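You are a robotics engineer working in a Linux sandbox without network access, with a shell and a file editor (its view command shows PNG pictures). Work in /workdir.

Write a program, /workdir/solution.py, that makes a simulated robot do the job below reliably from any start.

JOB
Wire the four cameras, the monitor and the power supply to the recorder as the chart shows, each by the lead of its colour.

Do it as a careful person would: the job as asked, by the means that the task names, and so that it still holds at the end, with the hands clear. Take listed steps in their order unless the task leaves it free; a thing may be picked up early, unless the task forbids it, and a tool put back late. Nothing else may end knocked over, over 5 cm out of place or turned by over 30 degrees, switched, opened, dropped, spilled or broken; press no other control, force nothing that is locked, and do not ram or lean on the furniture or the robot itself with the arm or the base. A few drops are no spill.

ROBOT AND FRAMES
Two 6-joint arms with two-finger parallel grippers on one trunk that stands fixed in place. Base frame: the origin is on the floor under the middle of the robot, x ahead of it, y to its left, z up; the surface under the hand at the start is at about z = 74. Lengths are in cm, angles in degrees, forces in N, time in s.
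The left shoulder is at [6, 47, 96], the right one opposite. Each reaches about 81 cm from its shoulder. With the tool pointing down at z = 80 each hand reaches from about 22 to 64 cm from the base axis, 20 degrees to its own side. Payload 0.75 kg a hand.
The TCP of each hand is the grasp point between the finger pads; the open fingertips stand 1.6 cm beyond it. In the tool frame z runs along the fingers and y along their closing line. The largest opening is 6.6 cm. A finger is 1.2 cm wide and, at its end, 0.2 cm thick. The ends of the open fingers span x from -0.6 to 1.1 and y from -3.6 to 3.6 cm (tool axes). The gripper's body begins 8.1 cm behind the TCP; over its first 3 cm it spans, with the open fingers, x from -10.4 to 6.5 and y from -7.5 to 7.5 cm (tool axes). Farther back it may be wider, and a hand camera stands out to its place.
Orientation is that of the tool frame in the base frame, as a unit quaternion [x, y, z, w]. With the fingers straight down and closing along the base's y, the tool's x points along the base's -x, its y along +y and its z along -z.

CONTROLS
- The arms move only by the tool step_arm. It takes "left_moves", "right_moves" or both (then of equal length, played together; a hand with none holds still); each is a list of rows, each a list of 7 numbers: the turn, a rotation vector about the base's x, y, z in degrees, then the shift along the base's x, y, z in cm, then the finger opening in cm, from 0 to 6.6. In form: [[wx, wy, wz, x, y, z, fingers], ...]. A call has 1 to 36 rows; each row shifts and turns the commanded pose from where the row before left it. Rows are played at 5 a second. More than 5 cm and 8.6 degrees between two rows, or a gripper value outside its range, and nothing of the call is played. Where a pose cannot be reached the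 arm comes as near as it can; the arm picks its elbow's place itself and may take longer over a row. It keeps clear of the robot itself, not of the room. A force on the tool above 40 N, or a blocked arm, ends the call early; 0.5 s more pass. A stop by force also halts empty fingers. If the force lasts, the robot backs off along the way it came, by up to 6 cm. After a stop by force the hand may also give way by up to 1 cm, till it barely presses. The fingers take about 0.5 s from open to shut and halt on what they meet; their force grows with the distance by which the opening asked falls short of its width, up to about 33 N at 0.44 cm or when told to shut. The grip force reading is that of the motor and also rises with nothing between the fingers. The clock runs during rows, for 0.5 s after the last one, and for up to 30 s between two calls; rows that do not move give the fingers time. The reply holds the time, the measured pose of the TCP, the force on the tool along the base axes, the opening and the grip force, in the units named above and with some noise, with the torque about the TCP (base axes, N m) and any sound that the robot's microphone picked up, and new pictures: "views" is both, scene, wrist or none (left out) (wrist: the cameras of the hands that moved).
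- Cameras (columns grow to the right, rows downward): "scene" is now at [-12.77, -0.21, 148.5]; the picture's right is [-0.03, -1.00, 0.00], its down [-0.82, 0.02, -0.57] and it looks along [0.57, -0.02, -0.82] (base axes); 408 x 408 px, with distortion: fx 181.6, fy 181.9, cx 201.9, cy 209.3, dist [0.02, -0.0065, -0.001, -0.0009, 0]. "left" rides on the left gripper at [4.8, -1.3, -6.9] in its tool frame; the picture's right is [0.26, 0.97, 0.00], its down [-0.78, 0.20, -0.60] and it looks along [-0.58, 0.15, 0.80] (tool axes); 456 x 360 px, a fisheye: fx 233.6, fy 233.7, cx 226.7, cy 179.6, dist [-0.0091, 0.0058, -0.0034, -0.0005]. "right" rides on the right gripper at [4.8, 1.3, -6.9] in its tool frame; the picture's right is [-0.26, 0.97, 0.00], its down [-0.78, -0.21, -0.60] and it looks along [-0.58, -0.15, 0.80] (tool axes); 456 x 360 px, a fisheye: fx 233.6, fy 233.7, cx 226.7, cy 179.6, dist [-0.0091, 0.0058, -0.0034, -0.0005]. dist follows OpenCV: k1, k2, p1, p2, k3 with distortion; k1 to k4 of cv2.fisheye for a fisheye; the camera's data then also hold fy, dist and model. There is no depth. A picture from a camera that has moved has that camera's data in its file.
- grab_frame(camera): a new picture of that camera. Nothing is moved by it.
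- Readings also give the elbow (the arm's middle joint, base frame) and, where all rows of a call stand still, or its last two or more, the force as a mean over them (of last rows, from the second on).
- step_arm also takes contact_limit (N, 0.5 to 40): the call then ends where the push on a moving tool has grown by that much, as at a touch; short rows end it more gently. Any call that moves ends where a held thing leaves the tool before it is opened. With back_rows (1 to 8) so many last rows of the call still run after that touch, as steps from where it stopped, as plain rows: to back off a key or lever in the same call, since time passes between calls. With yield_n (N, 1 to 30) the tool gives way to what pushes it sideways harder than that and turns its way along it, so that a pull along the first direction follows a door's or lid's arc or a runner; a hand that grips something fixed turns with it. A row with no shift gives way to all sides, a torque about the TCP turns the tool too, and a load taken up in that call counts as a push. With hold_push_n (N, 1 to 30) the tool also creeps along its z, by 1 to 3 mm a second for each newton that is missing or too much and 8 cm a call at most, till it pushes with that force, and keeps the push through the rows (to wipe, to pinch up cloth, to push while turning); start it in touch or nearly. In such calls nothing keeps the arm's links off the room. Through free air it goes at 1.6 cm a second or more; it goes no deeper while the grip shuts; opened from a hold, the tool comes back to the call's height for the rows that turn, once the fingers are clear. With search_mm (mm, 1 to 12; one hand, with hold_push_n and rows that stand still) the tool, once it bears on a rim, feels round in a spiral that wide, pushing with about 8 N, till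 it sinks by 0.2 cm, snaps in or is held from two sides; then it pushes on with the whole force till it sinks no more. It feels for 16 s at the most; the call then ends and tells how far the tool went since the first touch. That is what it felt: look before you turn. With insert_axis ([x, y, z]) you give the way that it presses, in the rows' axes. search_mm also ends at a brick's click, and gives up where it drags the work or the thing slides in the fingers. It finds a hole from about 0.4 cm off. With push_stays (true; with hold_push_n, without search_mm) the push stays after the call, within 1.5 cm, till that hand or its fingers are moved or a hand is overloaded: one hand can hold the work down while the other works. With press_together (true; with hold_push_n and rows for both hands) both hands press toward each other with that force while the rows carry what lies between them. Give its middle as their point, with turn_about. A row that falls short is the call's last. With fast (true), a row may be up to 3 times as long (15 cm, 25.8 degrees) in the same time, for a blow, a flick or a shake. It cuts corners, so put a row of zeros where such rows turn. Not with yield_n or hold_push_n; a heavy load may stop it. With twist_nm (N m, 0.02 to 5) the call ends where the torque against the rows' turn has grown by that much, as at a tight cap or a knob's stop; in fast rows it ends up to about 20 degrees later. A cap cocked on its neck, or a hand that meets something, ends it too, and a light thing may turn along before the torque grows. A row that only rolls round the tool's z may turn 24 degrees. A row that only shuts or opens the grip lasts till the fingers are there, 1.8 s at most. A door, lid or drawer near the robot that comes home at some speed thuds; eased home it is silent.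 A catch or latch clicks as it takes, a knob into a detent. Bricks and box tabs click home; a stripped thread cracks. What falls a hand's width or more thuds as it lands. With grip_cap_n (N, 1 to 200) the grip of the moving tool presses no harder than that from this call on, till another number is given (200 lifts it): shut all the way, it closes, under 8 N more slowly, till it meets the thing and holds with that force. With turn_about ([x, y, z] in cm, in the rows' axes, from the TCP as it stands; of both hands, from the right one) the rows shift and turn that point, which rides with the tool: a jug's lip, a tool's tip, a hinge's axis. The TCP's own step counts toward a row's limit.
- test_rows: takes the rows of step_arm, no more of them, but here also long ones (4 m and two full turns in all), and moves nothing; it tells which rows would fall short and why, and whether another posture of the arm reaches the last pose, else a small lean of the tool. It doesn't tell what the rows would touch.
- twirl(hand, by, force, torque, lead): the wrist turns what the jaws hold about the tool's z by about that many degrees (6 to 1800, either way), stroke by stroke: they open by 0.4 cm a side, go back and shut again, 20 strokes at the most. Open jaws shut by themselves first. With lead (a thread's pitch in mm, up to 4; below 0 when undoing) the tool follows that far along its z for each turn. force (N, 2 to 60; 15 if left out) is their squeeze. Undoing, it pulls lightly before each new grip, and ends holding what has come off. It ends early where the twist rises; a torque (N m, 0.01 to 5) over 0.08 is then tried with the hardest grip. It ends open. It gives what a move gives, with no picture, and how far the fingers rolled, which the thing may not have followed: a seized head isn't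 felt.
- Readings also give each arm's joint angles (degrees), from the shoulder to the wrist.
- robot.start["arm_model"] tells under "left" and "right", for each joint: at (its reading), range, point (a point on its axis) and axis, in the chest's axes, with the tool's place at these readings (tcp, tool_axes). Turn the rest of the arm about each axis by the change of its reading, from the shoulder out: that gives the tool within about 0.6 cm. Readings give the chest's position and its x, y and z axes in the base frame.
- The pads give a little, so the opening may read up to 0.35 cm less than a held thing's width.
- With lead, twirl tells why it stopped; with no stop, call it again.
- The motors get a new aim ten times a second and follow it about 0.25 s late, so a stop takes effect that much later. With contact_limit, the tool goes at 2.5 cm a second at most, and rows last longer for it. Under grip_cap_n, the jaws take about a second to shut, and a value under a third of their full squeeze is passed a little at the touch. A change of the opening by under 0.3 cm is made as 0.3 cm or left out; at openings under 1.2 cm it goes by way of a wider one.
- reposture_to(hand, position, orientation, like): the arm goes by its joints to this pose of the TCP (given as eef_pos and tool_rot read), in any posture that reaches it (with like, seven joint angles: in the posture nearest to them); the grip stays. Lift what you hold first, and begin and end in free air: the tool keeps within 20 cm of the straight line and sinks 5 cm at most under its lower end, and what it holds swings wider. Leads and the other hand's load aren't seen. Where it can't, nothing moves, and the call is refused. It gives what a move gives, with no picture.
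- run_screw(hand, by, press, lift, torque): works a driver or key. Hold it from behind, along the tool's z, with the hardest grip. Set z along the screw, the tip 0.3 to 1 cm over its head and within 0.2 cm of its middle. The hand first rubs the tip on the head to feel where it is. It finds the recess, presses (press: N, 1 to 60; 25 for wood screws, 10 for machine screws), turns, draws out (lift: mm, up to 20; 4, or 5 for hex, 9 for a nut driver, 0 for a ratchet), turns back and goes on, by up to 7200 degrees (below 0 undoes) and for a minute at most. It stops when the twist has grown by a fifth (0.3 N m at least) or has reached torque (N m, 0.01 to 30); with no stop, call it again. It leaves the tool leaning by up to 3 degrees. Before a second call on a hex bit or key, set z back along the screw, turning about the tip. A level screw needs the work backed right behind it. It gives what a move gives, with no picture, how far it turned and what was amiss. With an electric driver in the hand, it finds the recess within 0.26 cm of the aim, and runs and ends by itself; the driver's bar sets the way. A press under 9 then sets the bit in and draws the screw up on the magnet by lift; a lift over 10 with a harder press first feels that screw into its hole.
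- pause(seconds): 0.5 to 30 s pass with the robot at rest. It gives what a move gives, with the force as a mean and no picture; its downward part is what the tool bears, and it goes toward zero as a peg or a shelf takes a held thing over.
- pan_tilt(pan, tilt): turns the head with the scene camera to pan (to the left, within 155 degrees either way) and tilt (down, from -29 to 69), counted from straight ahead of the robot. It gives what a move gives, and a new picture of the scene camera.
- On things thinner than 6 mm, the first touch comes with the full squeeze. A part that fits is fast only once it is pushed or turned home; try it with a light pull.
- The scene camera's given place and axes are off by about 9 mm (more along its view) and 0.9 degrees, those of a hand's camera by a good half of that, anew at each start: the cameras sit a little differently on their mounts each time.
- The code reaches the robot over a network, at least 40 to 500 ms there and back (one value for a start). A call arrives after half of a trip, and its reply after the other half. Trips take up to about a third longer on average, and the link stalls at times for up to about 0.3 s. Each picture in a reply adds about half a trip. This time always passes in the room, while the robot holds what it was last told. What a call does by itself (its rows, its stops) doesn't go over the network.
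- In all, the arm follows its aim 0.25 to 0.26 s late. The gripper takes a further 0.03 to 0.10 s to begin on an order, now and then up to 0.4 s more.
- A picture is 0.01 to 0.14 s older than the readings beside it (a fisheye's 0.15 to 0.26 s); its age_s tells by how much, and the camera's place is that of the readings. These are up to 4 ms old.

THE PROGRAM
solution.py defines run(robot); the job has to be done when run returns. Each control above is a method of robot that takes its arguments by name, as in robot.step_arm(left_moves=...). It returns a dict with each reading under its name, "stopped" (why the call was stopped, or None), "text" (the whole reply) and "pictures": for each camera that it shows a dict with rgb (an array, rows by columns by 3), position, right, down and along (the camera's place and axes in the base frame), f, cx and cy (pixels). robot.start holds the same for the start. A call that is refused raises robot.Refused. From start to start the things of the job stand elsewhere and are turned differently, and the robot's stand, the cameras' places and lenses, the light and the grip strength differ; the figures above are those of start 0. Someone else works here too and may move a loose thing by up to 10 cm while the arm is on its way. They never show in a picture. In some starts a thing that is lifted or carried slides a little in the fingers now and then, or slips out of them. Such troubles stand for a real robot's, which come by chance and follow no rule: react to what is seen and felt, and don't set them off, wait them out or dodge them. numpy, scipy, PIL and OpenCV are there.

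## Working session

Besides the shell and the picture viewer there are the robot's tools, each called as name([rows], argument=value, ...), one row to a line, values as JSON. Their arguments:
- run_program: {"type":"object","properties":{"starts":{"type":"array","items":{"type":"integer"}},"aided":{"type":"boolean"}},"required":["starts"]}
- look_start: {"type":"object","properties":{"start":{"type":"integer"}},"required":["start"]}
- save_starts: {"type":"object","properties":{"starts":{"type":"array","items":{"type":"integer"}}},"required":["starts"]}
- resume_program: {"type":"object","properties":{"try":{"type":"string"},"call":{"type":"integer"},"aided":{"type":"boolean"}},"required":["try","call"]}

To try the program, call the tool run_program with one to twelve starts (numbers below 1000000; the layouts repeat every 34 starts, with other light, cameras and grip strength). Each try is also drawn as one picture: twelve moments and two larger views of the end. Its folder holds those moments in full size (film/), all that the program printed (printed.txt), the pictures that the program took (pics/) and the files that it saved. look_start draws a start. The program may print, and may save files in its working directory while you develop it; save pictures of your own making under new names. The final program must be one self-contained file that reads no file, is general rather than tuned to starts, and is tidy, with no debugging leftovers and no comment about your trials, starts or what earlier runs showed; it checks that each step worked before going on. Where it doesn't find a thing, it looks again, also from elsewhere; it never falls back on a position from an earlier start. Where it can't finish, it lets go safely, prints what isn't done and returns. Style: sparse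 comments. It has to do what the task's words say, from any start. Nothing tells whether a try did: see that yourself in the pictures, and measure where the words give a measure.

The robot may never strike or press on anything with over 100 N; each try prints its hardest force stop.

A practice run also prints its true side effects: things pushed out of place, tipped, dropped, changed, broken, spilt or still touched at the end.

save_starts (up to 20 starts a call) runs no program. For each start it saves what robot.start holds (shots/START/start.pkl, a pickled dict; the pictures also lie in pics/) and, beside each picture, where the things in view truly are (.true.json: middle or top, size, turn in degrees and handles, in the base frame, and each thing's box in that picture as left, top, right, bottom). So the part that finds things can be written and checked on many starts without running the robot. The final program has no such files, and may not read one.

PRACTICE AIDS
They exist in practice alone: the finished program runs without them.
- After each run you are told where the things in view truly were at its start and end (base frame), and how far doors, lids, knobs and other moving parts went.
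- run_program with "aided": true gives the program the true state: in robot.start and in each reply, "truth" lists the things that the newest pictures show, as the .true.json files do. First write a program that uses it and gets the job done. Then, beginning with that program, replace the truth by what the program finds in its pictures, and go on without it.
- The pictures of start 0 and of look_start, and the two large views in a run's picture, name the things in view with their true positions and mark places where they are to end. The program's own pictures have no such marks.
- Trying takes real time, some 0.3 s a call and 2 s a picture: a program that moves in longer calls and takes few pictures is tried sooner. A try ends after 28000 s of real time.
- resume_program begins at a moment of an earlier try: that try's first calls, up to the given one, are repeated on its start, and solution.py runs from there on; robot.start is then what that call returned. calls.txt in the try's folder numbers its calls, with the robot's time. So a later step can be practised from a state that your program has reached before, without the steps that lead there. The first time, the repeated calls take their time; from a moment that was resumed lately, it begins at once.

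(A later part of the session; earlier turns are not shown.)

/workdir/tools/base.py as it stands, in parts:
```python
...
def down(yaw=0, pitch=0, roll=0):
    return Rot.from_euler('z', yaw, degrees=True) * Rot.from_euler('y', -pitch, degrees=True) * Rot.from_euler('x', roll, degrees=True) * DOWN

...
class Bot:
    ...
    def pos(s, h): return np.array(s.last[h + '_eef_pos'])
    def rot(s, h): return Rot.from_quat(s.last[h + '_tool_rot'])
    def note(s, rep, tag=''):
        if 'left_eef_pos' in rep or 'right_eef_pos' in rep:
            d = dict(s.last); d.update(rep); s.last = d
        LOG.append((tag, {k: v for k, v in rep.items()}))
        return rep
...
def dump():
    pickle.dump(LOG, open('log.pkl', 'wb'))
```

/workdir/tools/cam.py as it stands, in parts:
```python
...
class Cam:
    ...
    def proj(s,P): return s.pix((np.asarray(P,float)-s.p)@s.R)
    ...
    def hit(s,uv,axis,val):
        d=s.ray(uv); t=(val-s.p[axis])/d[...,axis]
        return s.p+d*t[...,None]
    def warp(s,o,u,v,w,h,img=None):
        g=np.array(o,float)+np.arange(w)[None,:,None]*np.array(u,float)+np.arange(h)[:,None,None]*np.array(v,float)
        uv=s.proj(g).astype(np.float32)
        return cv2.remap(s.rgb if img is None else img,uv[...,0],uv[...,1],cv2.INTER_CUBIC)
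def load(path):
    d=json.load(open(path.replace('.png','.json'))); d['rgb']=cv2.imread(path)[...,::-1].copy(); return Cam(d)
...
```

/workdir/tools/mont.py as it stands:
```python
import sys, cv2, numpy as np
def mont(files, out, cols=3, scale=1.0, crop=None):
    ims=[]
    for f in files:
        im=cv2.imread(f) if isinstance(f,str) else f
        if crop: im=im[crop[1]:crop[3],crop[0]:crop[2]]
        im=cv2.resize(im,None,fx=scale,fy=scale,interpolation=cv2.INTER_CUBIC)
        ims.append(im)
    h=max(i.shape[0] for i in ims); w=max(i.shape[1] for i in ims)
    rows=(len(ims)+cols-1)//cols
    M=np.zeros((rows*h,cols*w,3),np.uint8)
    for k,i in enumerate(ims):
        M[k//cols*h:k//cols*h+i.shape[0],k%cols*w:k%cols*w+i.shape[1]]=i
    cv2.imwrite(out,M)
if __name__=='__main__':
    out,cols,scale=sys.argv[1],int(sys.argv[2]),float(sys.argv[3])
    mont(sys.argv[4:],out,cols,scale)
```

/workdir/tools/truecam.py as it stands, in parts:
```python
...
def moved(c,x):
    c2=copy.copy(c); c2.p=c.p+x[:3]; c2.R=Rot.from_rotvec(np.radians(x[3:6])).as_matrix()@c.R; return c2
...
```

```bash
cd /workdir; cat tools/base.py > solution.py; cat >> solution.py <<'E'
def both(b, pl, Rl, pr, Rr, g=6.6, views='wrist'):
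    M = {}
    for h, p, R in (('left', pl, Rl), ('right', pr, Rr)):
        M[h] = np.r_[(R * b.rot(h).inv()).as_rotvec(degrees=True), np.array(p) - b.pos(h)]
    n = int(max(1, *[np.ceil(max(np.linalg.norm(m[:3]) / 8, np.linalg.norm(m[3:]) / 4)) for m in M.values()]))
    rows = {h + '_moves': [[float(x) for x in m / n] + [g]] * n + [[0.] * 6 + [g]] * 3 for h, m in M.items()}
    rep = b.note(b.r.step_arm(views=views, **rows))
    print(rep['t'], rep['stopped'], np.round(b.pos('left') - pl, 1), np.round(b.pos('right') - pr, 1))
def run(robot):
    b = Bot(robot)
    b.note(robot.start)
    try:
        both(b, [22, 42, 102], down(), [22, -42, 102], down(), views='both')
        for (x, yl, yr, z, yaw, pitch, g) in [(36, 34, -34, 86, 0, 35, 6.6), (38, 24, -26, 82, 0, 35, 6.6), (39, 14, -16, 80, 0, 45, 6.6),
                                   (39, 24, -4, 82, 0, 20, 6.6), (39, 2, -30, 82, 0, 20, 6.6), (36, 22, -22, 82, 30, 25, 6.6), (36, 22, -22, 82, -30, 25, 6.6),
                                   (30, 22, -22, 86, 0, 0, 4.0), (36, 22, -22, 82, 90, 20, 2.0), (28, 26, -26, 84, 70, 20, 0.0), (28, 22, -22, 90, 0, 10, 6.6), (36, 26, -26, 84, -70, 20, 6.6)]:
            both(b, [x, yl, z], down(yaw, pitch), [x, yr, z], down(-yaw, pitch), g)
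    finally:
        dump()
E
```

```text
(no output)
```

run_program(starts=[0,4,7,31], aided=true)

```text
start 0: the program ran to its end; ended at 35 s after 13 calls; force stops 0; side effects: none; picture: runs/006_start0/film.png
truly, at the start (base frame, cm): green network lead middle [26.2, -1.2, 74.3]; green network plug middle [25.8, 21.1, 74.6], turned 1.0 degrees; green network plug middle [26.5, -23.4, 74.6], turned -179.0 degrees; white video lead middle [30.1, -0.5, 74.3]; white video plug middle [30.1, 21.6, 74.6], turned 0.0 degrees; white video plug middle [30.1, -22.6, 74.6], turned 180.0 degrees; red network lead middle [42.4, 1.0, 74.4]; red network plug middle [37.2, 22.6, 74.6], turned 12.0 degrees; red network plug middle [48.6, -20.3, 74.7], turned -161.0 degrees; blue network lead middle [42.8, -18.9, 74.5]; blue network plug middle [36.1, 2.3, 74.6], turned 19.0 degrees; blue network plug middle [48.2, -40.5, 74.6], turned -169.0 degrees; black power lead middle [42.4, -11.6, 74.5]; black power plug middle [48.6, 9.4, 74.7], turned -23.0 degrees; black power plug middle [40.6, -33.3, 74.6], turned -179.0 degrees; yellow network lead middle [46.5, -5.8, 74.3]
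truly, at the end (base frame, cm): green network lead middle [26.2, -1.2, 74.3]; green network plug middle [25.8, 21.1, 74.6], turned 1.0 degrees; green network plug middle [26.5, -23.4, 74.6], turned -179.0 degrees; white video lead middle [30.1, -0.5, 74.3]; white video plug middle [30.1, 21.6, 74.6], turned 0.0 degrees; white video plug middle [30.1, -22.6, 74.6], turned 180.0 degrees; red network lead middle [42.4, 1.0, 74.4]; red network plug middle [37.2, 22.6, 74.6], turned 12.0 degrees; red network plug middle [48.6, -20.3, 74.7], turned -161.0 degrees; blue network lead middle [42.8, -18.9, 74.5]; blue network plug middle [36.1, 2.3, 74.6], turned 19.0 degrees; blue network plug middle [48.2, -40.5, 74.6], turned -169.0 degrees; black power lead middle [42.4, -11.6, 74.5]; black power plug middle [48.6, 9.4, 74.7], turned -23.0 degrees; black power plug middle [40.6, -33.3, 74.6], turned -179.0 degrees; yellow network lead middle [46.5, -5.8, 74.3]
2.8 None [ 0.2 -0.   0.5] [0.1 0.2 0.5]
5.6 None [-0.1  0.   0.1] [ 0.  -0.3  0.1]
7.6 None [-0.6  0.3 -0.4] [-0.2 -0.2 -0.3]
9.6 None [ 0.2 -0.  -0.1] [-0.  -0.  -0.1]
11.9 None [-0.  -0.3 -0.3] [-0.2 -0.  -0.2]
14.7 None [0.  0.4 0. ] [ 0.2  0.2 -0.2]
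17.1 None [ 0.2 -0.3 -0.2] [-0.1 -0.2  0.5]
20.1 None [-0.1 -0.1  0.1] [-0.   0.1 -0.5]
22.6 None [-0.1  0.4 -0.2] [-0.1 -0.4 -0.2]
26.4 None [ 0.1 -0.3  0.6] [-0.1  0.3  0.8]
28.4 None [ 0.2 -0.  -0.3] [ 0.2 -0.  -0.4]
31.6 None [-0.3  0.3 -0.3] [-0.2 -0.1 -0.3]
34.9 None [-0.2 -0.2  0.6] [-0.   0.1  0.7]

start 4: the program ran to its end; ended at 35 s after 13 calls; force stops 0; side effects: none; picture: runs/006_start4/film.png
truly, at the start (base frame, cm): green network lead middle [25.6, -9.2, 74.3]; green network plug middle [25.8, 13.1, 74.6], turned 0.0 degrees; green network plug middle [25.5, -31.4, 74.6], turned -179.0 degrees; white video lead middle [31.0, 2.6, 74.6]; white video plug middle [30.4, 24.5, 74.6], turned 7.0 degrees; white video plug middle [29.9, -19.3, 74.7], turned 180.0 degrees; red network lead middle [30.6, -4.5, 74.5]; red network plug middle [33.4, 17.5, 74.8], turned 86.0 degrees; red network plug middle [26.6, -26.4, 74.7], turned 78.0 degrees; blue network lead middle [36.0, -15.9, 74.3]; blue network plug middle [35.5, 6.3, 74.6], turned 1.0 degrees; blue network plug middle [36.6, -38.2, 74.6], turned -179.0 degrees; black power lead middle [45.6, -13.6, 74.3]; black power plug middle [45.2, 8.4, 74.6], turned 1.0 degrees; black power plug middle [46.1, -35.7, 74.6], turned -179.0 degrees; yellow network lead middle [40.1, 0.2, 74.3]
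truly, at the end (base frame, cm): green network lead middle [25.6, -9.2, 74.3]; green network plug middle [25.8, 13.1, 74.6], turned 0.0 degrees; green network plug middle [25.5, -31.4, 74.6], turned -179.0 degrees; white video lead middle [31.0, 2.6, 74.6]; white video plug middle [30.4, 24.5, 74.6], turned 7.0 degrees; white video plug middle [29.9, -19.3, 74.7], turned 180.0 degrees; red network lead middle [30.6, -4.5, 74.5]; red network plug middle [33.4, 17.5, 74.8], turned 86.0 degrees; red network plug middle [26.6, -26.4, 74.7], turned 78.0 degrees; blue network lead middle [36.0, -15.9, 74.3]; blue network plug middle [35.5, 6.3, 74.6], turned 1.0 degrees; blue network plug middle [36.6, -38.2, 74.6], turned -179.0 degrees; black power lead middle [45.6, -13.6, 74.3]; black power plug middle [45.2, 8.4, 74.6], turned 1.0 degrees; black power plug middle [46.1, -35.7, 74.6], turned -179.0 degrees; yellow network lead middle [40.1, 0.2, 74.3]
2.8 None [ 0.1 -0.2  0.3] [0.2 0.5 0.3]
5.6 None [-0.1  0.2  0.5] [-0.3 -0.4  0.3]
7.7 None [-0.1  0.4 -0.5] [-0.4 -0.2 -0.4]
9.7 None [0.  0.2 0. ] [ 0.3  0.  -0.3]
11.9 None [-0.3 -0.4 -0.6] [-0.1 -0.2  0.3]
14.8 None [0.  0.4 0.3] [-0.2  0.3 -0.3]
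17.2 None [ 0.1 -0.1 -0.1] [ 0.2 -0.2  0.4]
20.2 None [ 0.  -0.3 -0.1] [-0.1  0.1 -0.6]
22.6 None [-0.1  0.4  0. ] [-0.1 -0.3 -0.1]
26.5 None [ 0.2 -0.2  0.4] [-0.   0.4  0.7]
28.5 None [-0.2 -0.1 -0.3] [ 0.2 -0.  -0.2]
31.7 None [-0.1  0.2 -0.3] [-0.1 -0.4 -0.4]
34.9 None [ 0.1 -0.2  0.7] [-0.1  0.4  0.7]

start 7: the program ran to its end; ended at 34 s after 13 calls; force stops 0; side effects: none; picture: runs/006_start7/film.png
truly, at the start (base frame, cm): green network lead middle [20.3, 1.4, 74.3]; green network plug middle [20.8, 23.7, 74.6], turned -1.0 degrees; green network plug middle [19.8, -20.8, 74.6], turned 179.0 degrees; white video lead middle [25.7, 8.5, 74.3]; white video plug middle [25.7, 30.5, 74.6], turned 0.0 degrees; white video plug middle [25.5, -13.6, 74.6], turned 180.0 degrees; red network lead middle [39.4, 9.9, 74.3]; red network plug middle [35.7, 31.9, 74.6], turned 10.0 degrees; red network plug middle [43.1, -12.0, 74.6], turned -170.0 degrees; blue network lead middle [29.3, 1.1, 74.3]; blue network plug middle [28.1, 23.3, 74.6], turned 3.0 degrees; blue network plug middle [30.5, -21.1, 74.6], turned -177.0 degrees; black power lead middle [39.2, -9.2, 74.4]; black power plug middle [32.8, 11.8, 74.7], turned 24.0 degrees; black power plug middle [43.7, -30.8, 74.6], turned -169.0 degrees; yellow network lead middle [36.8, 0.7, 74.3]
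truly, at the end (base frame, cm): green network lead middle [20.3, 1.4, 74.3]; green network plug middle [20.8, 23.7, 74.6], turned -1.0 degrees; green network plug middle [19.8, -20.8, 74.6], turned 179.0 degrees; white video lead middle [25.7, 8.5, 74.3]; white video plug middle [25.7, 30.5, 74.6], turned 0.0 degrees; white video plug middle [25.5, -13.6, 74.6], turned 180.0 degrees; red network lead middle [39.4, 9.9, 74.3]; red network plug middle [35.7, 31.9, 74.6], turned 10.0 degrees; red network plug middle [43.1, -12.0, 74.6], turned -170.0 degrees; blue network lead middle [29.3, 1.1, 74.3]; blue network plug middle [28.1, 23.3, 74.6], turned 3.0 degrees; blue network plug middle [30.5, -21.1, 74.6], turned -177.0 degrees; black power lead middle [39.2, -9.2, 74.4]; black power plug middle [32.8, 11.8, 74.7], turned 24.0 degrees; black power plug middle [43.7, -30.8, 74.6], turned -169.0 degrees; yellow network lead middle [36.8, 0.7, 74.3]
3.2 None [ 0.  -0.2  0.6] [0.3 0.1 0.7]
5.8 None [0.  0.3 0.3] [-0.3 -0.3  0.2]
7.7 None [-0.3  0.2 -0.5] [-0.5 -0.3 -0.4]
9.6 None [-0.2  0.  -0.2] [ 0.2 -0.  -0.3]
11.7 None [ 0.3 -0.2 -0.7] [ 0.1  0.1 -0.2]
14.4 None [-0.2  0.2  0.4] [-0.1  0.2 -0. ]
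16.9 None [-0.  -0.1 -0.2] [ 0.1 -0.2  0.5]
19.8 None [ 0.1 -0.1  0.1] [-0.1  0.2 -0.6]
22.1 None [-0.1  0.3 -0.1] [-0.1 -0.3 -0.2]
25.8 None [ 0.  -0.4  0.7] [0.  0.3 0.8]
27.7 None [ 0.3  0.1 -0.3] [ 0.2 -0.  -0.3]
30.8 None [-0.3  0.1 -0.3] [-0.2 -0.1 -0.3]
33.9 None [-0.  -0.2  0.6] [-0.1  0.3  0.6]

start 31: the program ran to its end; ended at 39 s after 13 calls; force stops 0; side effects: none; picture: runs/006_start31/film.png
truly, at the start (base frame, cm): green network lead middle [26.2, 6.8, 74.3]; green network plug middle [26.8, 29.0, 74.6], turned -2.0 degrees; green network plug middle [25.8, -15.5, 74.6], turned 179.0 degrees; white video lead middle [27.2, 20.2, 74.8]; white video plug middle [32.3, 41.5, 74.6], turned -14.0 degrees; white video plug middle [20.2, 0.2, 72.3], turned 153.0 degrees; red network lead middle [33.6, 10.2, 74.3]; red network plug middle [39.2, 31.6, 74.6], turned -23.0 degrees; red network plug middle [30.2, -11.8, 74.6], turned 170.0 degrees; blue network lead middle [48.6, 5.3, 74.4]; blue network plug middle [45.8, 27.3, 74.7], turned 12.0 degrees; blue network plug middle [48.7, -16.9, 74.6], turned 175.0 degrees; black power lead middle [47.1, 15.1, 74.3]; black power plug middle [45.8, 37.1, 74.6], turned 6.0 degrees; black power plug middle [46.3, -7.0, 74.6], turned 174.0 degrees; yellow network lead middle [36.4, 25.3, 74.5]
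truly, at the end (base frame, cm): green network lead middle [26.2, 6.8, 74.3]; green network plug middle [26.8, 29.0, 74.6], turned -2.0 degrees; green network plug middle [25.8, -15.5, 74.6], turned 179.0 degrees; white video lead middle [27.2, 20.2, 74.8]; white video plug middle [32.3, 41.5, 74.6], turned -14.0 degrees; white video plug middle [20.2, 0.2, 72.3], turned 153.0 degrees; red network lead middle [33.6, 10.2, 74.3]; red network plug middle [39.2, 31.6, 74.6], turned -23.0 degrees; red network plug middle [30.2, -11.8, 74.6], turned 170.0 degrees; blue network lead middle [48.6, 5.3, 74.4]; blue network plug middle [45.8, 27.3, 74.7], turned 12.0 degrees; blue network plug middle [48.7, -16.9, 74.6], turned 175.0 degrees; black power lead middle [47.1, 15.1, 74.3]; black power plug middle [45.8, 37.1, 74.6], turned 6.0 degrees; black power plug middle [46.3, -7.0, 74.6], turned 174.0 degrees; yellow network lead middle [36.4, 25.3, 74.5]
3.2 stopped in row 13 (right hand): the arm was blocked; the commanded pose is now the measured one [ 1.3 -0.2  0. ] [0.9 4.2 0.4]
6.3 None [0.3 0.4 0.2] [ 0.5 -0.3  0.5]
8.6 None [-0.1  0.1 -0.3] [-0.4 -0.2 -0.5]
10.9 None [-0.2 -0.2 -0.1] [0.1 0.2 0.1]
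13.4 None [ 0.  -0.3 -0.5] [-0.   0.  -0.5]
16.5 None [0.1 0.4 0.4] [ 0.   0.  -0.2]
19.2 None [-0.2 -0.1 -0.3] [ 0.  -0.2  0.5]
22.5 None [ 0.1 -0.1  0. ] [-0.2  0.3 -0.5]
25.2 None [ 0.   0.4 -0.1] [-0.1 -0.2 -0.1]
29.3 None [ 0.  -0.4  0.6] [0.  0.2 0.5]
31.6 None [ 0.2  0.  -0.3] [ 0.2 -0.  -0.3]
35.1 None [-0.2  0.4 -0.3] [-0.2 -0.3 -0.3]
38.6 None [-0.  -0.3  0.5] [-0.1  0.2  0.5]
```

```bash
cd /workdir; ls runs; for R in $(ls -d runs/* | tail -4); do cat $R/printed.txt; ls -l --time-style=full-iso $R/log.pkl; done
```

```text
002_start1
004_start0
005_start0
006_start0
006_start31
006_start4
006_start7
2.8 None [ 0.2 -0.   0.5] [0.1 0.2 0.5]
5.6 None [-0.1  0.   0.1] [ 0.  -0.3  0.1]
7.6 None [-0.6  0.3 -0.4] [-0.2 -0.2 -0.3]
9.6 None [ 0.2 -0.  -0.1] [-0.  -0.  -0.1]
11.9 None [-0.  -0.3 -0.3] [-0.2 -0.  -0.2]
14.7 None [0.  0.4 0. ] [ 0.2  0.2 -0.2]
17.1 None [ 0.2 -0.3 -0.2] [-0.1 -0.2  0.5]
20.1 None [-0.1 -0.1  0.1] [-0.   0.1 -0.5]
22.6 None [-0.1  0.4 -0.2] [-0.1 -0.4 -0.2]
26.4 None [ 0.1 -0.3  0.6] [-0.1  0.3  0.8]
28.4 None [ 0.2 -0.  -0.3] [ 0.2 -0.  -0.4]
31.6 None [-0.3  0.3 -0.3] [-0.2 -0.1 -0.3]
34.9 None [-0.2 -0.2  0.6] [-0.   0.1  0.7]
-rw-r--r-- 1 agent agent 14873407 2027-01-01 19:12:30.067597075 +0000 runs/006_start0/log.pkl
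3.2 stopped in row 13 (right hand): the arm was blocked; the commanded pose is now the measured one [ 1.3 -0.2  0. ] [0.9 4.2 0.4]
6.3 None [0.3 0.4 0.2] [ 0.5 -0.3  0.5]
8.6 None [-0.1  0.1 -0.3] [-0.4 -0.2 -0.5]
10.9 None [-0.2 -0.2 -0.1] [0.1 0.2 0.1]
13.4 None [ 0.  -0.3 -0.5] [-0.   0.  -0.5]
16.5 None [0.1 0.4 0.4] [ 0.   0.  -0.2]
19.2 None [-0.2 -0.1 -0.3] [ 0.  -0.2  0.5]
22.5 None [ 0.1 -0.1  0. ] [-0.2  0.3 -0.5]
25.2 None [ 0.   0.4 -0.1] [-0.1 -0.2 -0.1]
29.3 None [ 0.  -0.4  0.6] [0.  0.2 0.5]
31.6 None [ 0.2  0.  -0.3] [ 0.2 -0.  -0.3]
35.1 None [-0.2  0.4 -0.3] [-0.2 -0.3 -0.3]
38.6 None [-0.  -0.3  0.5] [-0.1  0.2  0.5]
-rw-r--r-- 1 agent agent 14874063 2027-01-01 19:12:33.383596933 +0000 runs/006_start31/log.pkl
2.8 None [ 0.1 -0.2  0.3] [0.2 0.5 0.3]
5.6 None [-0.1  0.2  0.5] [-0.3 -0.4  0.3]
7.7 None [-0.1  0.4 -0.5] [-0.4 -0.2 -0.4]
9.7 None [0.  0.2 0. ] [ 0.3  0.  -0.3]
11.9 None [-0.3 -0.4 -0.6] [-0.1 -0.2  0.3]
14.8 None [0.  0.4 0.3] [-0.2  0.3 -0.3]
17.2 None [ 0.1 -0.1 -0.1] [ 0.2 -0.2  0.4]
20.2 None [ 0.  -0.3 -0.1] [-0.1  0.1 -0.6]
22.6 None [-0.1  0.4  0. ] [-0.1 -0.3 -0.1]
26.5 None [ 0.2 -0.2  0.4] [-0.   0.4  0.7]
28.5 None [-0.2 -0.1 -0.3] [ 0.2 -0.  -0.2]
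31.7 None [-0.1  0.2 -0.3] [-0.1 -0.4 -0.4]
34.9 None [ 0.1 -0.2  0.7] [-0.1  0.4  0.7]
-rw-r--r-- 1 agent agent 14873391 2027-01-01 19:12:28.643597135 +0000 runs/006_start4/log.pkl
3.2 None [ 0.  -0.2  0.6] [0.3 0.1 0.7]
5.8 None [0.  0.3 0.3] [-0.3 -0.3  0.2]
7.7 None [-0.3  0.2 -0.5] [-0.5 -0.3 -0.4]
9.6 None [-0.2  0.  -0.2] [ 0.2 -0.  -0.3]
11.7 None [ 0.3 -0.2 -0.7] [ 0.1  0.1 -0.2]
14.4 None [-0.2  0.2  0.4] [-0.1  0.2 -0. ]
16.9 None [-0.  -0.1 -0.2] [ 0.1 -0.2  0.5]
19.8 None [ 0.1 -0.1  0.1] [-0.1  0.2 -0.6]
22.1 None [-0.1  0.3 -0.1] [-0.1 -0.3 -0.2]
25.8 None [ 0.  -0.4  0.7] [0.  0.3 0.8]
27.7 None [ 0.3  0.1 -0.3] [ 0.2 -0.  -0.3]
30.8 None [-0.3  0.1 -0.3] [-0.2 -0.1 -0.3]
33.9 None [-0.  -0.2  0.6] [-0.1  0.3  0.6]
-rw-r--r-- 1 agent agent 14872667 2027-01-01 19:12:29.899597082 +0000 runs/006_start7/log.pkl
```

```bash
cd /workdir; python3 - <<'E'
import pickle,numpy as np
L=pickle.load(open('runs/006_start31/log.pkl','rb'))
for tag,r in L[:2]:
    print({k:r[k] for k in r if k.startswith('right')})
for i in range(38):
    d=pickle.load(open(f'shots/{i}/start.pkl','rb')); print(i,np.round(d['left_eef_pos']),np.round(d['right_eef_pos']),np.round(d['pictures']['scene']['position']),end=' | ')
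E
python3 tools/mont.py v/a.png 3 1.2 $(ls runs/006_start31/pics/*.png | head -6)
```

```text
{'right_eef_pos': [28.65, 2.36, 97.45], 'right_tool_rot': [-0.002, 1.0, -0.008, -0.004], 'right_wrist_force': [0.0, -1.8, -0.7], 'right_torque': [0.04, 0.03, -0.04], 'right_grip_width': 6.6, 'right_grip_force': 0.1, 'right_joint angles': [65.3, 43.3, 0.0, 39.7, 0.1, 98.1, 65.0], 'right_elbow': [16.4, -24.41, 113.8]}
{'right_eef_pos': [22.88, -37.75, 102.36], 'right_tool_rot': [-0.007, 1.0, 0.004, -0.003], 'right_wrist_force': [-5.0, -2.9, -3.3], 'right_torque': [-0.1, 0.29, 0.02], 'right_grip_width': 6.6, 'right_grip_force': 0.1, 'right_joint angles': [28.1, -31.6, 0.0, 126.1, 0.6, 85.6, 27.2], 'right_elbow': [-3.39, -52.0, 124.7], "right joints allow a turn about the tool's z of": [140.0, -200.0]}
0 [ 32.  15. 101.] [ 32. -15. 102.] [-13.  -0. 148.] | 1 [ 32.  15. 104.] [ 32. -16. 102.] [-13.  -0. 149.] | 2 [ 27.  10. 108.] [ 31. -18. 107.] [-13.  -1. 148.] | 3 [ 45.  36. 103.] [ 34.  -9. 104.] [-12.   0. 150.] | 4 [ 32.  15. 104.] [ 36. -20. 101.] [-13.   1. 149.] | 5 [ 37.  19. 103.] [ 34.  -8. 103.] [-12.  -1. 150.] | 6 [ 40.  23. 103.] [ 28.  -7. 106.] [-12.   0. 149.] | 7 [ 37.  18. 102.] [ 28.  -6. 106.] [-13.  -0. 148.] | 8 [ 37.  19. 102.] [ 33. -12. 101.] [-12.  -1. 149.] | 9 [33. 11. 98.] [ 31. -16. 106.] [-14.  -1. 148.] | 10 [ 32.  14. 100.] [ 34. -10. 101.] [-13.   1. 148.] | 11 [ 27.  10. 108.] [ 33. -14. 104.] [-12.  -1. 149.] | 12 [ 34.  24. 106.] [35. -6. 98.] [-12.  -0. 149.] | 13 [ 31.  33. 102.] [ 35.  -3. 101.] [-12.   0. 149.] | 14 [ 31.  17. 110.] [ 31. -16. 108.] [-13.  -0. 148.] | 15 [ 33.  13. 106.] [ 32. -16. 103.] [-12.  -1. 150.] | 16 [ 33.  12. 105.] [ 37. -19. 102.] [-12.   0. 150.] | 17 [ 26.  13. 110.] [ 34.  -8. 102.] [-12.  -0. 150.] | 18 [ 46.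  38. 103.] [ 35.  -6. 103.] [-12.  -1. 150.] | 19 [ 44.  31. 103.] [34. -8. 98.] [-12.   1. 149.] | 20 [ 32.  14. 105.] [34. -9. 98.] [-14.   1. 148.] | 21 [ 35.  22. 100.] [34. -8. 98.] [-12.   1. 149.] | 22 [ 37.  19. 101.] [ 33. -11. 101.] [-13.  -1. 149.] | 23 [ 38.  28. 102.] [35. -3. 97.] [-14.  -0. 147.] | 24 [ 33.  13. 104.] [ 33. -13. 102.] [-12.  -1. 149.] | 25 [ 33.  13. 105.] [ 34. -10.  98.] [-11.  -0. 150.] | 26 [ 36.  22. 101.] [ 34. -11. 104.] [-13.  -1. 148.] | 27 [39. 14. 98.] [ 33. -11. 100.] [-12.  -1. 149.] | 28 [ 34.  10. 105.] [ 36. -21. 104.] [-12.  -0. 149.] | 29 [ 43.  37. 105.] [ 34. -10.  98.] [-12.   0. 149.] | 30 [ 42.  28. 102.] [ 35.  -5. 101.] [-13.   1. 148.] | 31 [ 36.  40. 100.] [29.  2. 97.] [-14.   3. 148.] | 32 [39. 15. 98.] [ 32. -14. 104.] [-13.  -0. 149.] | 33 [ 29.  41. 110.] [ 40. -47. 104.] [-13.   1. 149.] | 34 [ 33.  12. 101.] [ 38. -22. 101.] [-12.   0. 149.] | 35 [ 32.  15. 102.] [ 32. -15. 102.] [-12.  -1. 150.] | 36 [ 26.  13. 109.] [ 37. -18.  98.] [-13.   0. 148.] | 37 [ 44.  36. 102.] [35. -6. 98.] [-12.   2. 149.] | 
```

View /workdir/v/a.png

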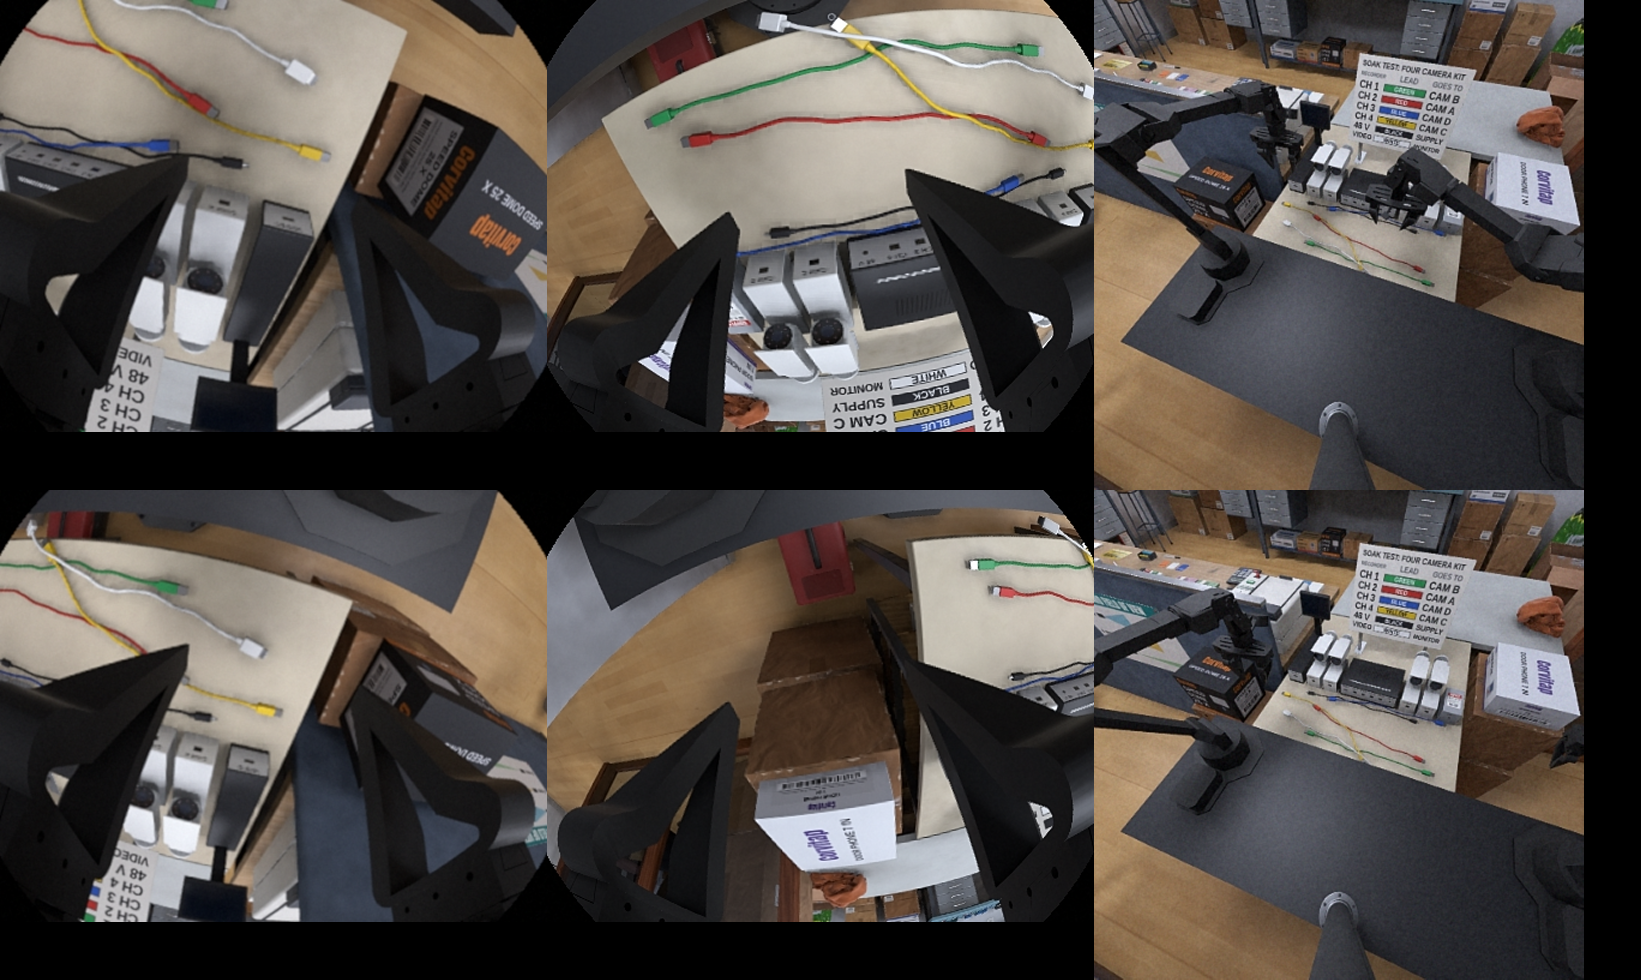

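```bash
cd /workdir; cat > /tmp/a.py <<'E'
import sys; sys.path.insert(0,'tools')
from truecam import *
np.set_printoptions(precision=2,suppress=True,linewidth=150)
P='runs/004_start0/pics/'
N=['006_right','010_right','013_right','017_right','034_left','038_left','041_left']
O=[dict(c1=(722,91),c2=(788,90),c3=(855,88),c4=(923,87),pw=(999,85),C=(1138,81),D=(1290,78),S=(1467,74),rbr=(1045,152),Ctl=(1079,27),Ctr=(1200,25),Cbr=(1204,148),Dbl=(1228,148),Dbr=(1355,146),Sbr=(1540,146)),
dict(vi=(639,287),c1=(712,286),c2=(780,284),c4=(919,281),pw=(999,279),C=(1142,275),D=(1302,272),S=(1488,268),rbl=(604,355),rbr=(1048,348),rtl=(597,238),rtr=(1041,226),Cbr=(1210,345),Dbr=(1370,342),Sbr=(1565,338)),
dict(A=(345,494),B=(485,490),c1=(701,485),c2=(772,483),c3=(845,481),c4=(919,479),C=(1153,473),D=(1319,469),S=(1510,464),rbl=(584,557),rbr=(1051,547),Btl=(430,440)),
dict(M=(173,696),A=(333,692),vi=(620,685),c1=(701,683),c2=(776,681),c4=(928,677),pw=(1015,675),C=(1171,671),D=(1342,666),rbl=(579,757),rbr=(1064,747),rtl=(573,632),Mbr=(239,763),Mbl=(120,765),Mtr=(236,645),Atl=(277,642)),
dict(M=(157,903),B=(510,907),Mtl=(83,845),Mtr=(231,846),Mbl=(82,975),Mbr=(229,977)),
dict(A=(322,1096),vi=(639,1098),c1=(726,1098),Atl=(257,1038),Atr=(388,1038),Mtr=(214,1038),Mbr=(215,1168),Mbl=(68,1167),rbl=(587,1171)),
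dict(B=(465,1292),c4=(933,1290),Btl=(400,1234),Btr=(531,1234),rtl=(570,1235),rbl=(567,1362),Mbl=(48,1366),Mbr=(195,1365))]
cams=[load(P+n+'.png') for n in N]
names=sorted({k for o in O for k in o})
obs=[];init={}
for i,o in enumerate(O):
    for k,(u,v) in o.items():
        p=np.array([51,32-u/20,82-(v-200*i)/20]); uv=cams[i].proj(p); obs.append((i,names.index(k),uv)); init[k]=cams[i].hit(uv,0,49.7)[1:]
def res(x):
    cs=[moved(c,x[6*i:6*i+6]) for i,c in enumerate(cams)]
    yz=x[43:].reshape(-1,2)
    r=[cs[i].proj([x[42],*yz[k]])-uv for i,k,uv in obs]
    X=x[:42].reshape(-1,6)
    b=[(yz[k,1]-74)*30 for k,n in enumerate(names) if n[-2:] in('bl','br')]
    return np.r_[np.ravel(r),X[:,:3].ravel()/1,X[:,3:].ravel()/4,b]
s=least_squares(res,np.r_[np.zeros(42),49.7,np.ravel([init[n] for n in names])],loss='soft_l1')
print(s.x[:42].reshape(-1,6),s.x[42],s.fun[:2*len(obs)].std())
yz=s.x[43:].reshape(-1,2); y0=(yz[names.index('rbl'),0]+yz[names.index('rbr'),0])/2
print(y0)
for k in np.argsort(-yz[:,0]): print(names[k],yz[k]-[y0,74],end='; ')
E
python3 /tmp/a.py
```

```text
[[-0.32 -0.01 -0.12  2.57  1.68  1.99]
 [-0.54 -0.12 -0.29  2.83  1.06  2.36]
 [-0.42 -0.14 -0.19  2.67  1.03  1.9 ]
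 [-0.47 -0.24 -0.29  2.69  0.41  1.96]
 [ 0.44  0.07  0.03  0.04  0.68  1.32]
 [ 0.6   0.24 -0.13 -0.05  1.3   0.56]
 [ 0.93  0.21  0.08  0.11  2.87 -0.16]] 50.20094409075758 0.2685495150633312
-7.545761153594974
Mbl [35.78 -0.  ]; Mtl [35.74  6.13]; M [32.31  3.49]; Mbr [28.94  0.  ]; Mtr [28.89  6.14]; Atl [26.87  6.16]; A [23.89  3.5 ]; Atr [20.84  6.21]; Btl [19.26  6.21]; B [16.35  3.51]; Btr [13.28  6.21]; rbl [11.54 -0.  ]; rtl [11.5   6.17]; vi [9.33 3.51]; c1 [5.36 3.5 ]; c2 [1.79 3.5 ]; c3 [-1.79  3.5 ]; c4 [-5.38  3.49]; pw [-9.36  3.49]; rbr [-11.54  -0.  ]; rtr [-11.56   6.07]; Ctl [-13.56   6.31]; C [-16.36   3.5 ]; Cbr [-19.48   0.  ]; Ctr [-19.57   6.23]; Dbl [-20.69   0.  ]; D [-23.84   3.48]; Dbr [-26.87   0.  ]; S [-32.23   3.46]; Sbr [-35.53  -0.  ]; 
```

```bash
cd /workdir; cat >> /tmp/a.py <<'E'
cs=[moved(c,s.x[6*i:6*i+6]) for i,c in enumerate(cams)]
ims=[]
for i,ya in [(4,37),(5,28),(3,13),(2,4),(1,-4),(0,-20)]:
    S=45
    im=cs[i].warp([s.x[42],y0+ya,81],[0,-1/S,0],[0,0,-1/S],17*S,int(7.6*S))
    for y in range(ya-17,ya+1): cv2.line(im,(int((ya-y)*S),0),(int((ya-y)*S),10),(255,255,0)); cv2.putText(im,str(y),(int((ya-y)*S),22),0,0.4,(255,255,0))
    for z in range(8): cv2.line(im,(0,int((7-z)*S)),(10,int((7-z)*S)),(255,255,0))
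    ims.append(im[...,::-1])
from mont import mont
mont(ims,'v/a.png',2)
E
python3 /tmp/a.py >/dev/null
```

```text
(no output)
```

View /workdir/v/a.png

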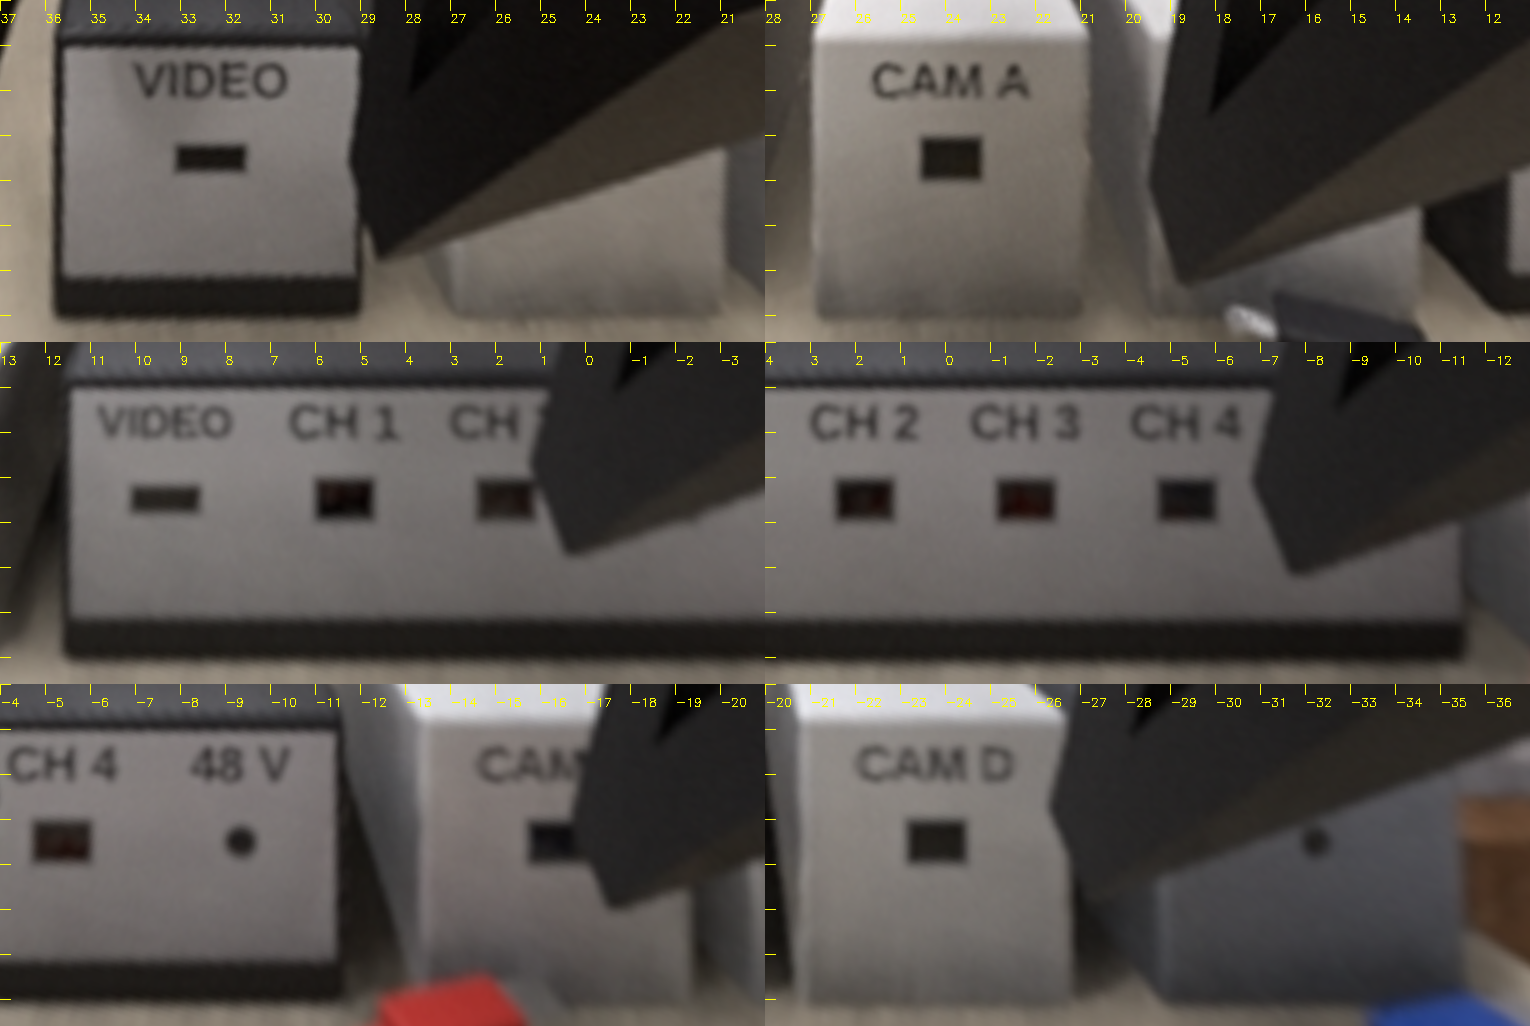

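```bash
cd /workdir
python3 - <<'E'
import sys; sys.path.insert(0,'tools')
from cam import *
np.set_printoptions(precision=2,suppress=True,linewidth=150)
for i in range(8):
    d=pickle.load(open(f'shots/{i}/start.pkl','rb'))
    for h in ('left','right'):
        c=Cam(d['pictures'][h]); R=Rot.from_quat(d[h+'_tool_rot']).as_matrix()
        print(i,h,R.T@(c.p-d[h+'_eef_pos']),Rot.from_matrix(R.T@c.R).as_rotvec(degrees=True),c.f,c.c,c.k*100,c.rgb.shape)
ims=[]
for s in (0,4,7):
    L=pickle.load(open(f'runs/006_start{s}/log.pkl','rb'))
    for k in (9,10,11):
        r=L[k][1]; c=Cam(r['pictures']['right']); R=Rot.from_quat(r['right_tool_rot']).as_matrix(); g=r['right_grip_width']
        im=(255*(c.rgb/255.)**0.5).astype(np.uint8)
        im=cv2.resize(im,None,fx=1.25,fy=1.25,interpolation=cv2.INTER_CUBIC)
        for sy in(-1,1):
            for x,z in((0.6,1.6),(-0.6,1.6),(0,0)):
                uv=(c.proj(R@[x,sy*g/2,z]+r['right_eef_pos'])+.5)*1.25-.5; cv2.circle(im,tuple(int(round(u)) for u in uv),2,(255,0,0),-1)
        ims.append(im[...,::-1])
from mont import mont
mont(ims,'v/a.png',3)
E
```

```text
0 left [ 4.85 -1.3  -6.93] [-31.16 -23.79  72.44] [233.6 233.7] [226.7 179.6] [-0.91  0.58 -0.34 -0.05] (360, 456, 3)
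0 right [ 4.78  1.26 -7.01] [-25.61 -33.35 100.75] [233.6 233.7] [226.7 179.6] [-0.91  0.58 -0.34 -0.05] (360, 456, 3)
1 left [ 4.75 -1.22 -6.92] [-31.21 -23.98  72.3 ] [233.6 233.7] [226.7 179.6] [-0.91  0.58 -0.34 -0.05] (360, 456, 3)
1 right [ 4.74  1.26 -6.98] [-25.68 -33.28 100.74] [233.6 233.7] [226.7 179.6] [-0.91  0.58 -0.34 -0.05] (360, 456, 3)
2 left [ 4.84 -1.24 -6.94] [-31.14 -23.94  72.46] [233.6 233.7] [226.7 179.6] [-0.91  0.58 -0.34 -0.05] (360, 456, 3)
2 right [ 4.78  1.26 -6.98] [-25.55 -33.37 100.92] [233.6 233.7] [226.7 179.6] [-0.91  0.58 -0.34 -0.05] (360, 456, 3)
3 left [ 4.75 -1.19 -6.92] [-31.09 -23.91  72.48] [233.6 233.7] [226.7 179.6] [-0.91  0.58 -0.34 -0.05] (360, 456, 3)
3 right [ 4.75  1.28 -7.02] [-25.59 -33.17 100.86] [233.6 233.7] [226.7 179.6] [-0.91  0.58 -0.34 -0.05] (360, 456, 3)
4 left [ 4.83 -1.23 -6.95] [-31.12 -23.88  72.32] [233.6 233.7] [226.7 179.6] [-0.91  0.58 -0.34 -0.05] (360, 456, 3)
4 right [ 4.83  1.24 -7.  ] [-25.74 -33.3  100.78] [233.6 233.7] [226.7 179.6] [-0.91  0.58 -0.34 -0.05] (360, 456, 3)
5 left [ 4.77 -1.23 -6.89] [-31.28 -24.07  72.46] [233.6 233.7] [226.7 179.6] [-0.91  0.58 -0.34 -0.05] (360, 456, 3)
5 right [ 4.75  1.29 -6.99] [-25.75 -33.54 100.78] [233.6 233.7] [226.7 179.6] [-0.91  0.58 -0.34 -0.05] (360, 456, 3)
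6 left [ 4.75 -1.36 -6.93] [-31.21 -23.89  72.47] [233.6 233.7] [226.7 179.6] [-0.91  0.58 -0.34 -0.05] (360, 456, 3)
6 right [ 4.74  1.25 -7.01] [-25.69 -33.3  100.77] [233.6 233.7] [226.7 179.6] [-0.91  0.58 -0.34 -0.05] (360, 456, 3)
7 left [ 4.84 -1.33 -6.89] [-31.23 -23.93  72.41] [233.6 233.7] [226.7 179.6] [-0.91  0.58 -0.34 -0.05] (360, 456, 3)
7 right [ 4.77  1.23 -7.04] [-25.66 -33.27 100.92] [233.6 233.7] [226.7 179.6] [-0.91  0.58 -0.34 -0.05] (360, 456, 3)
```

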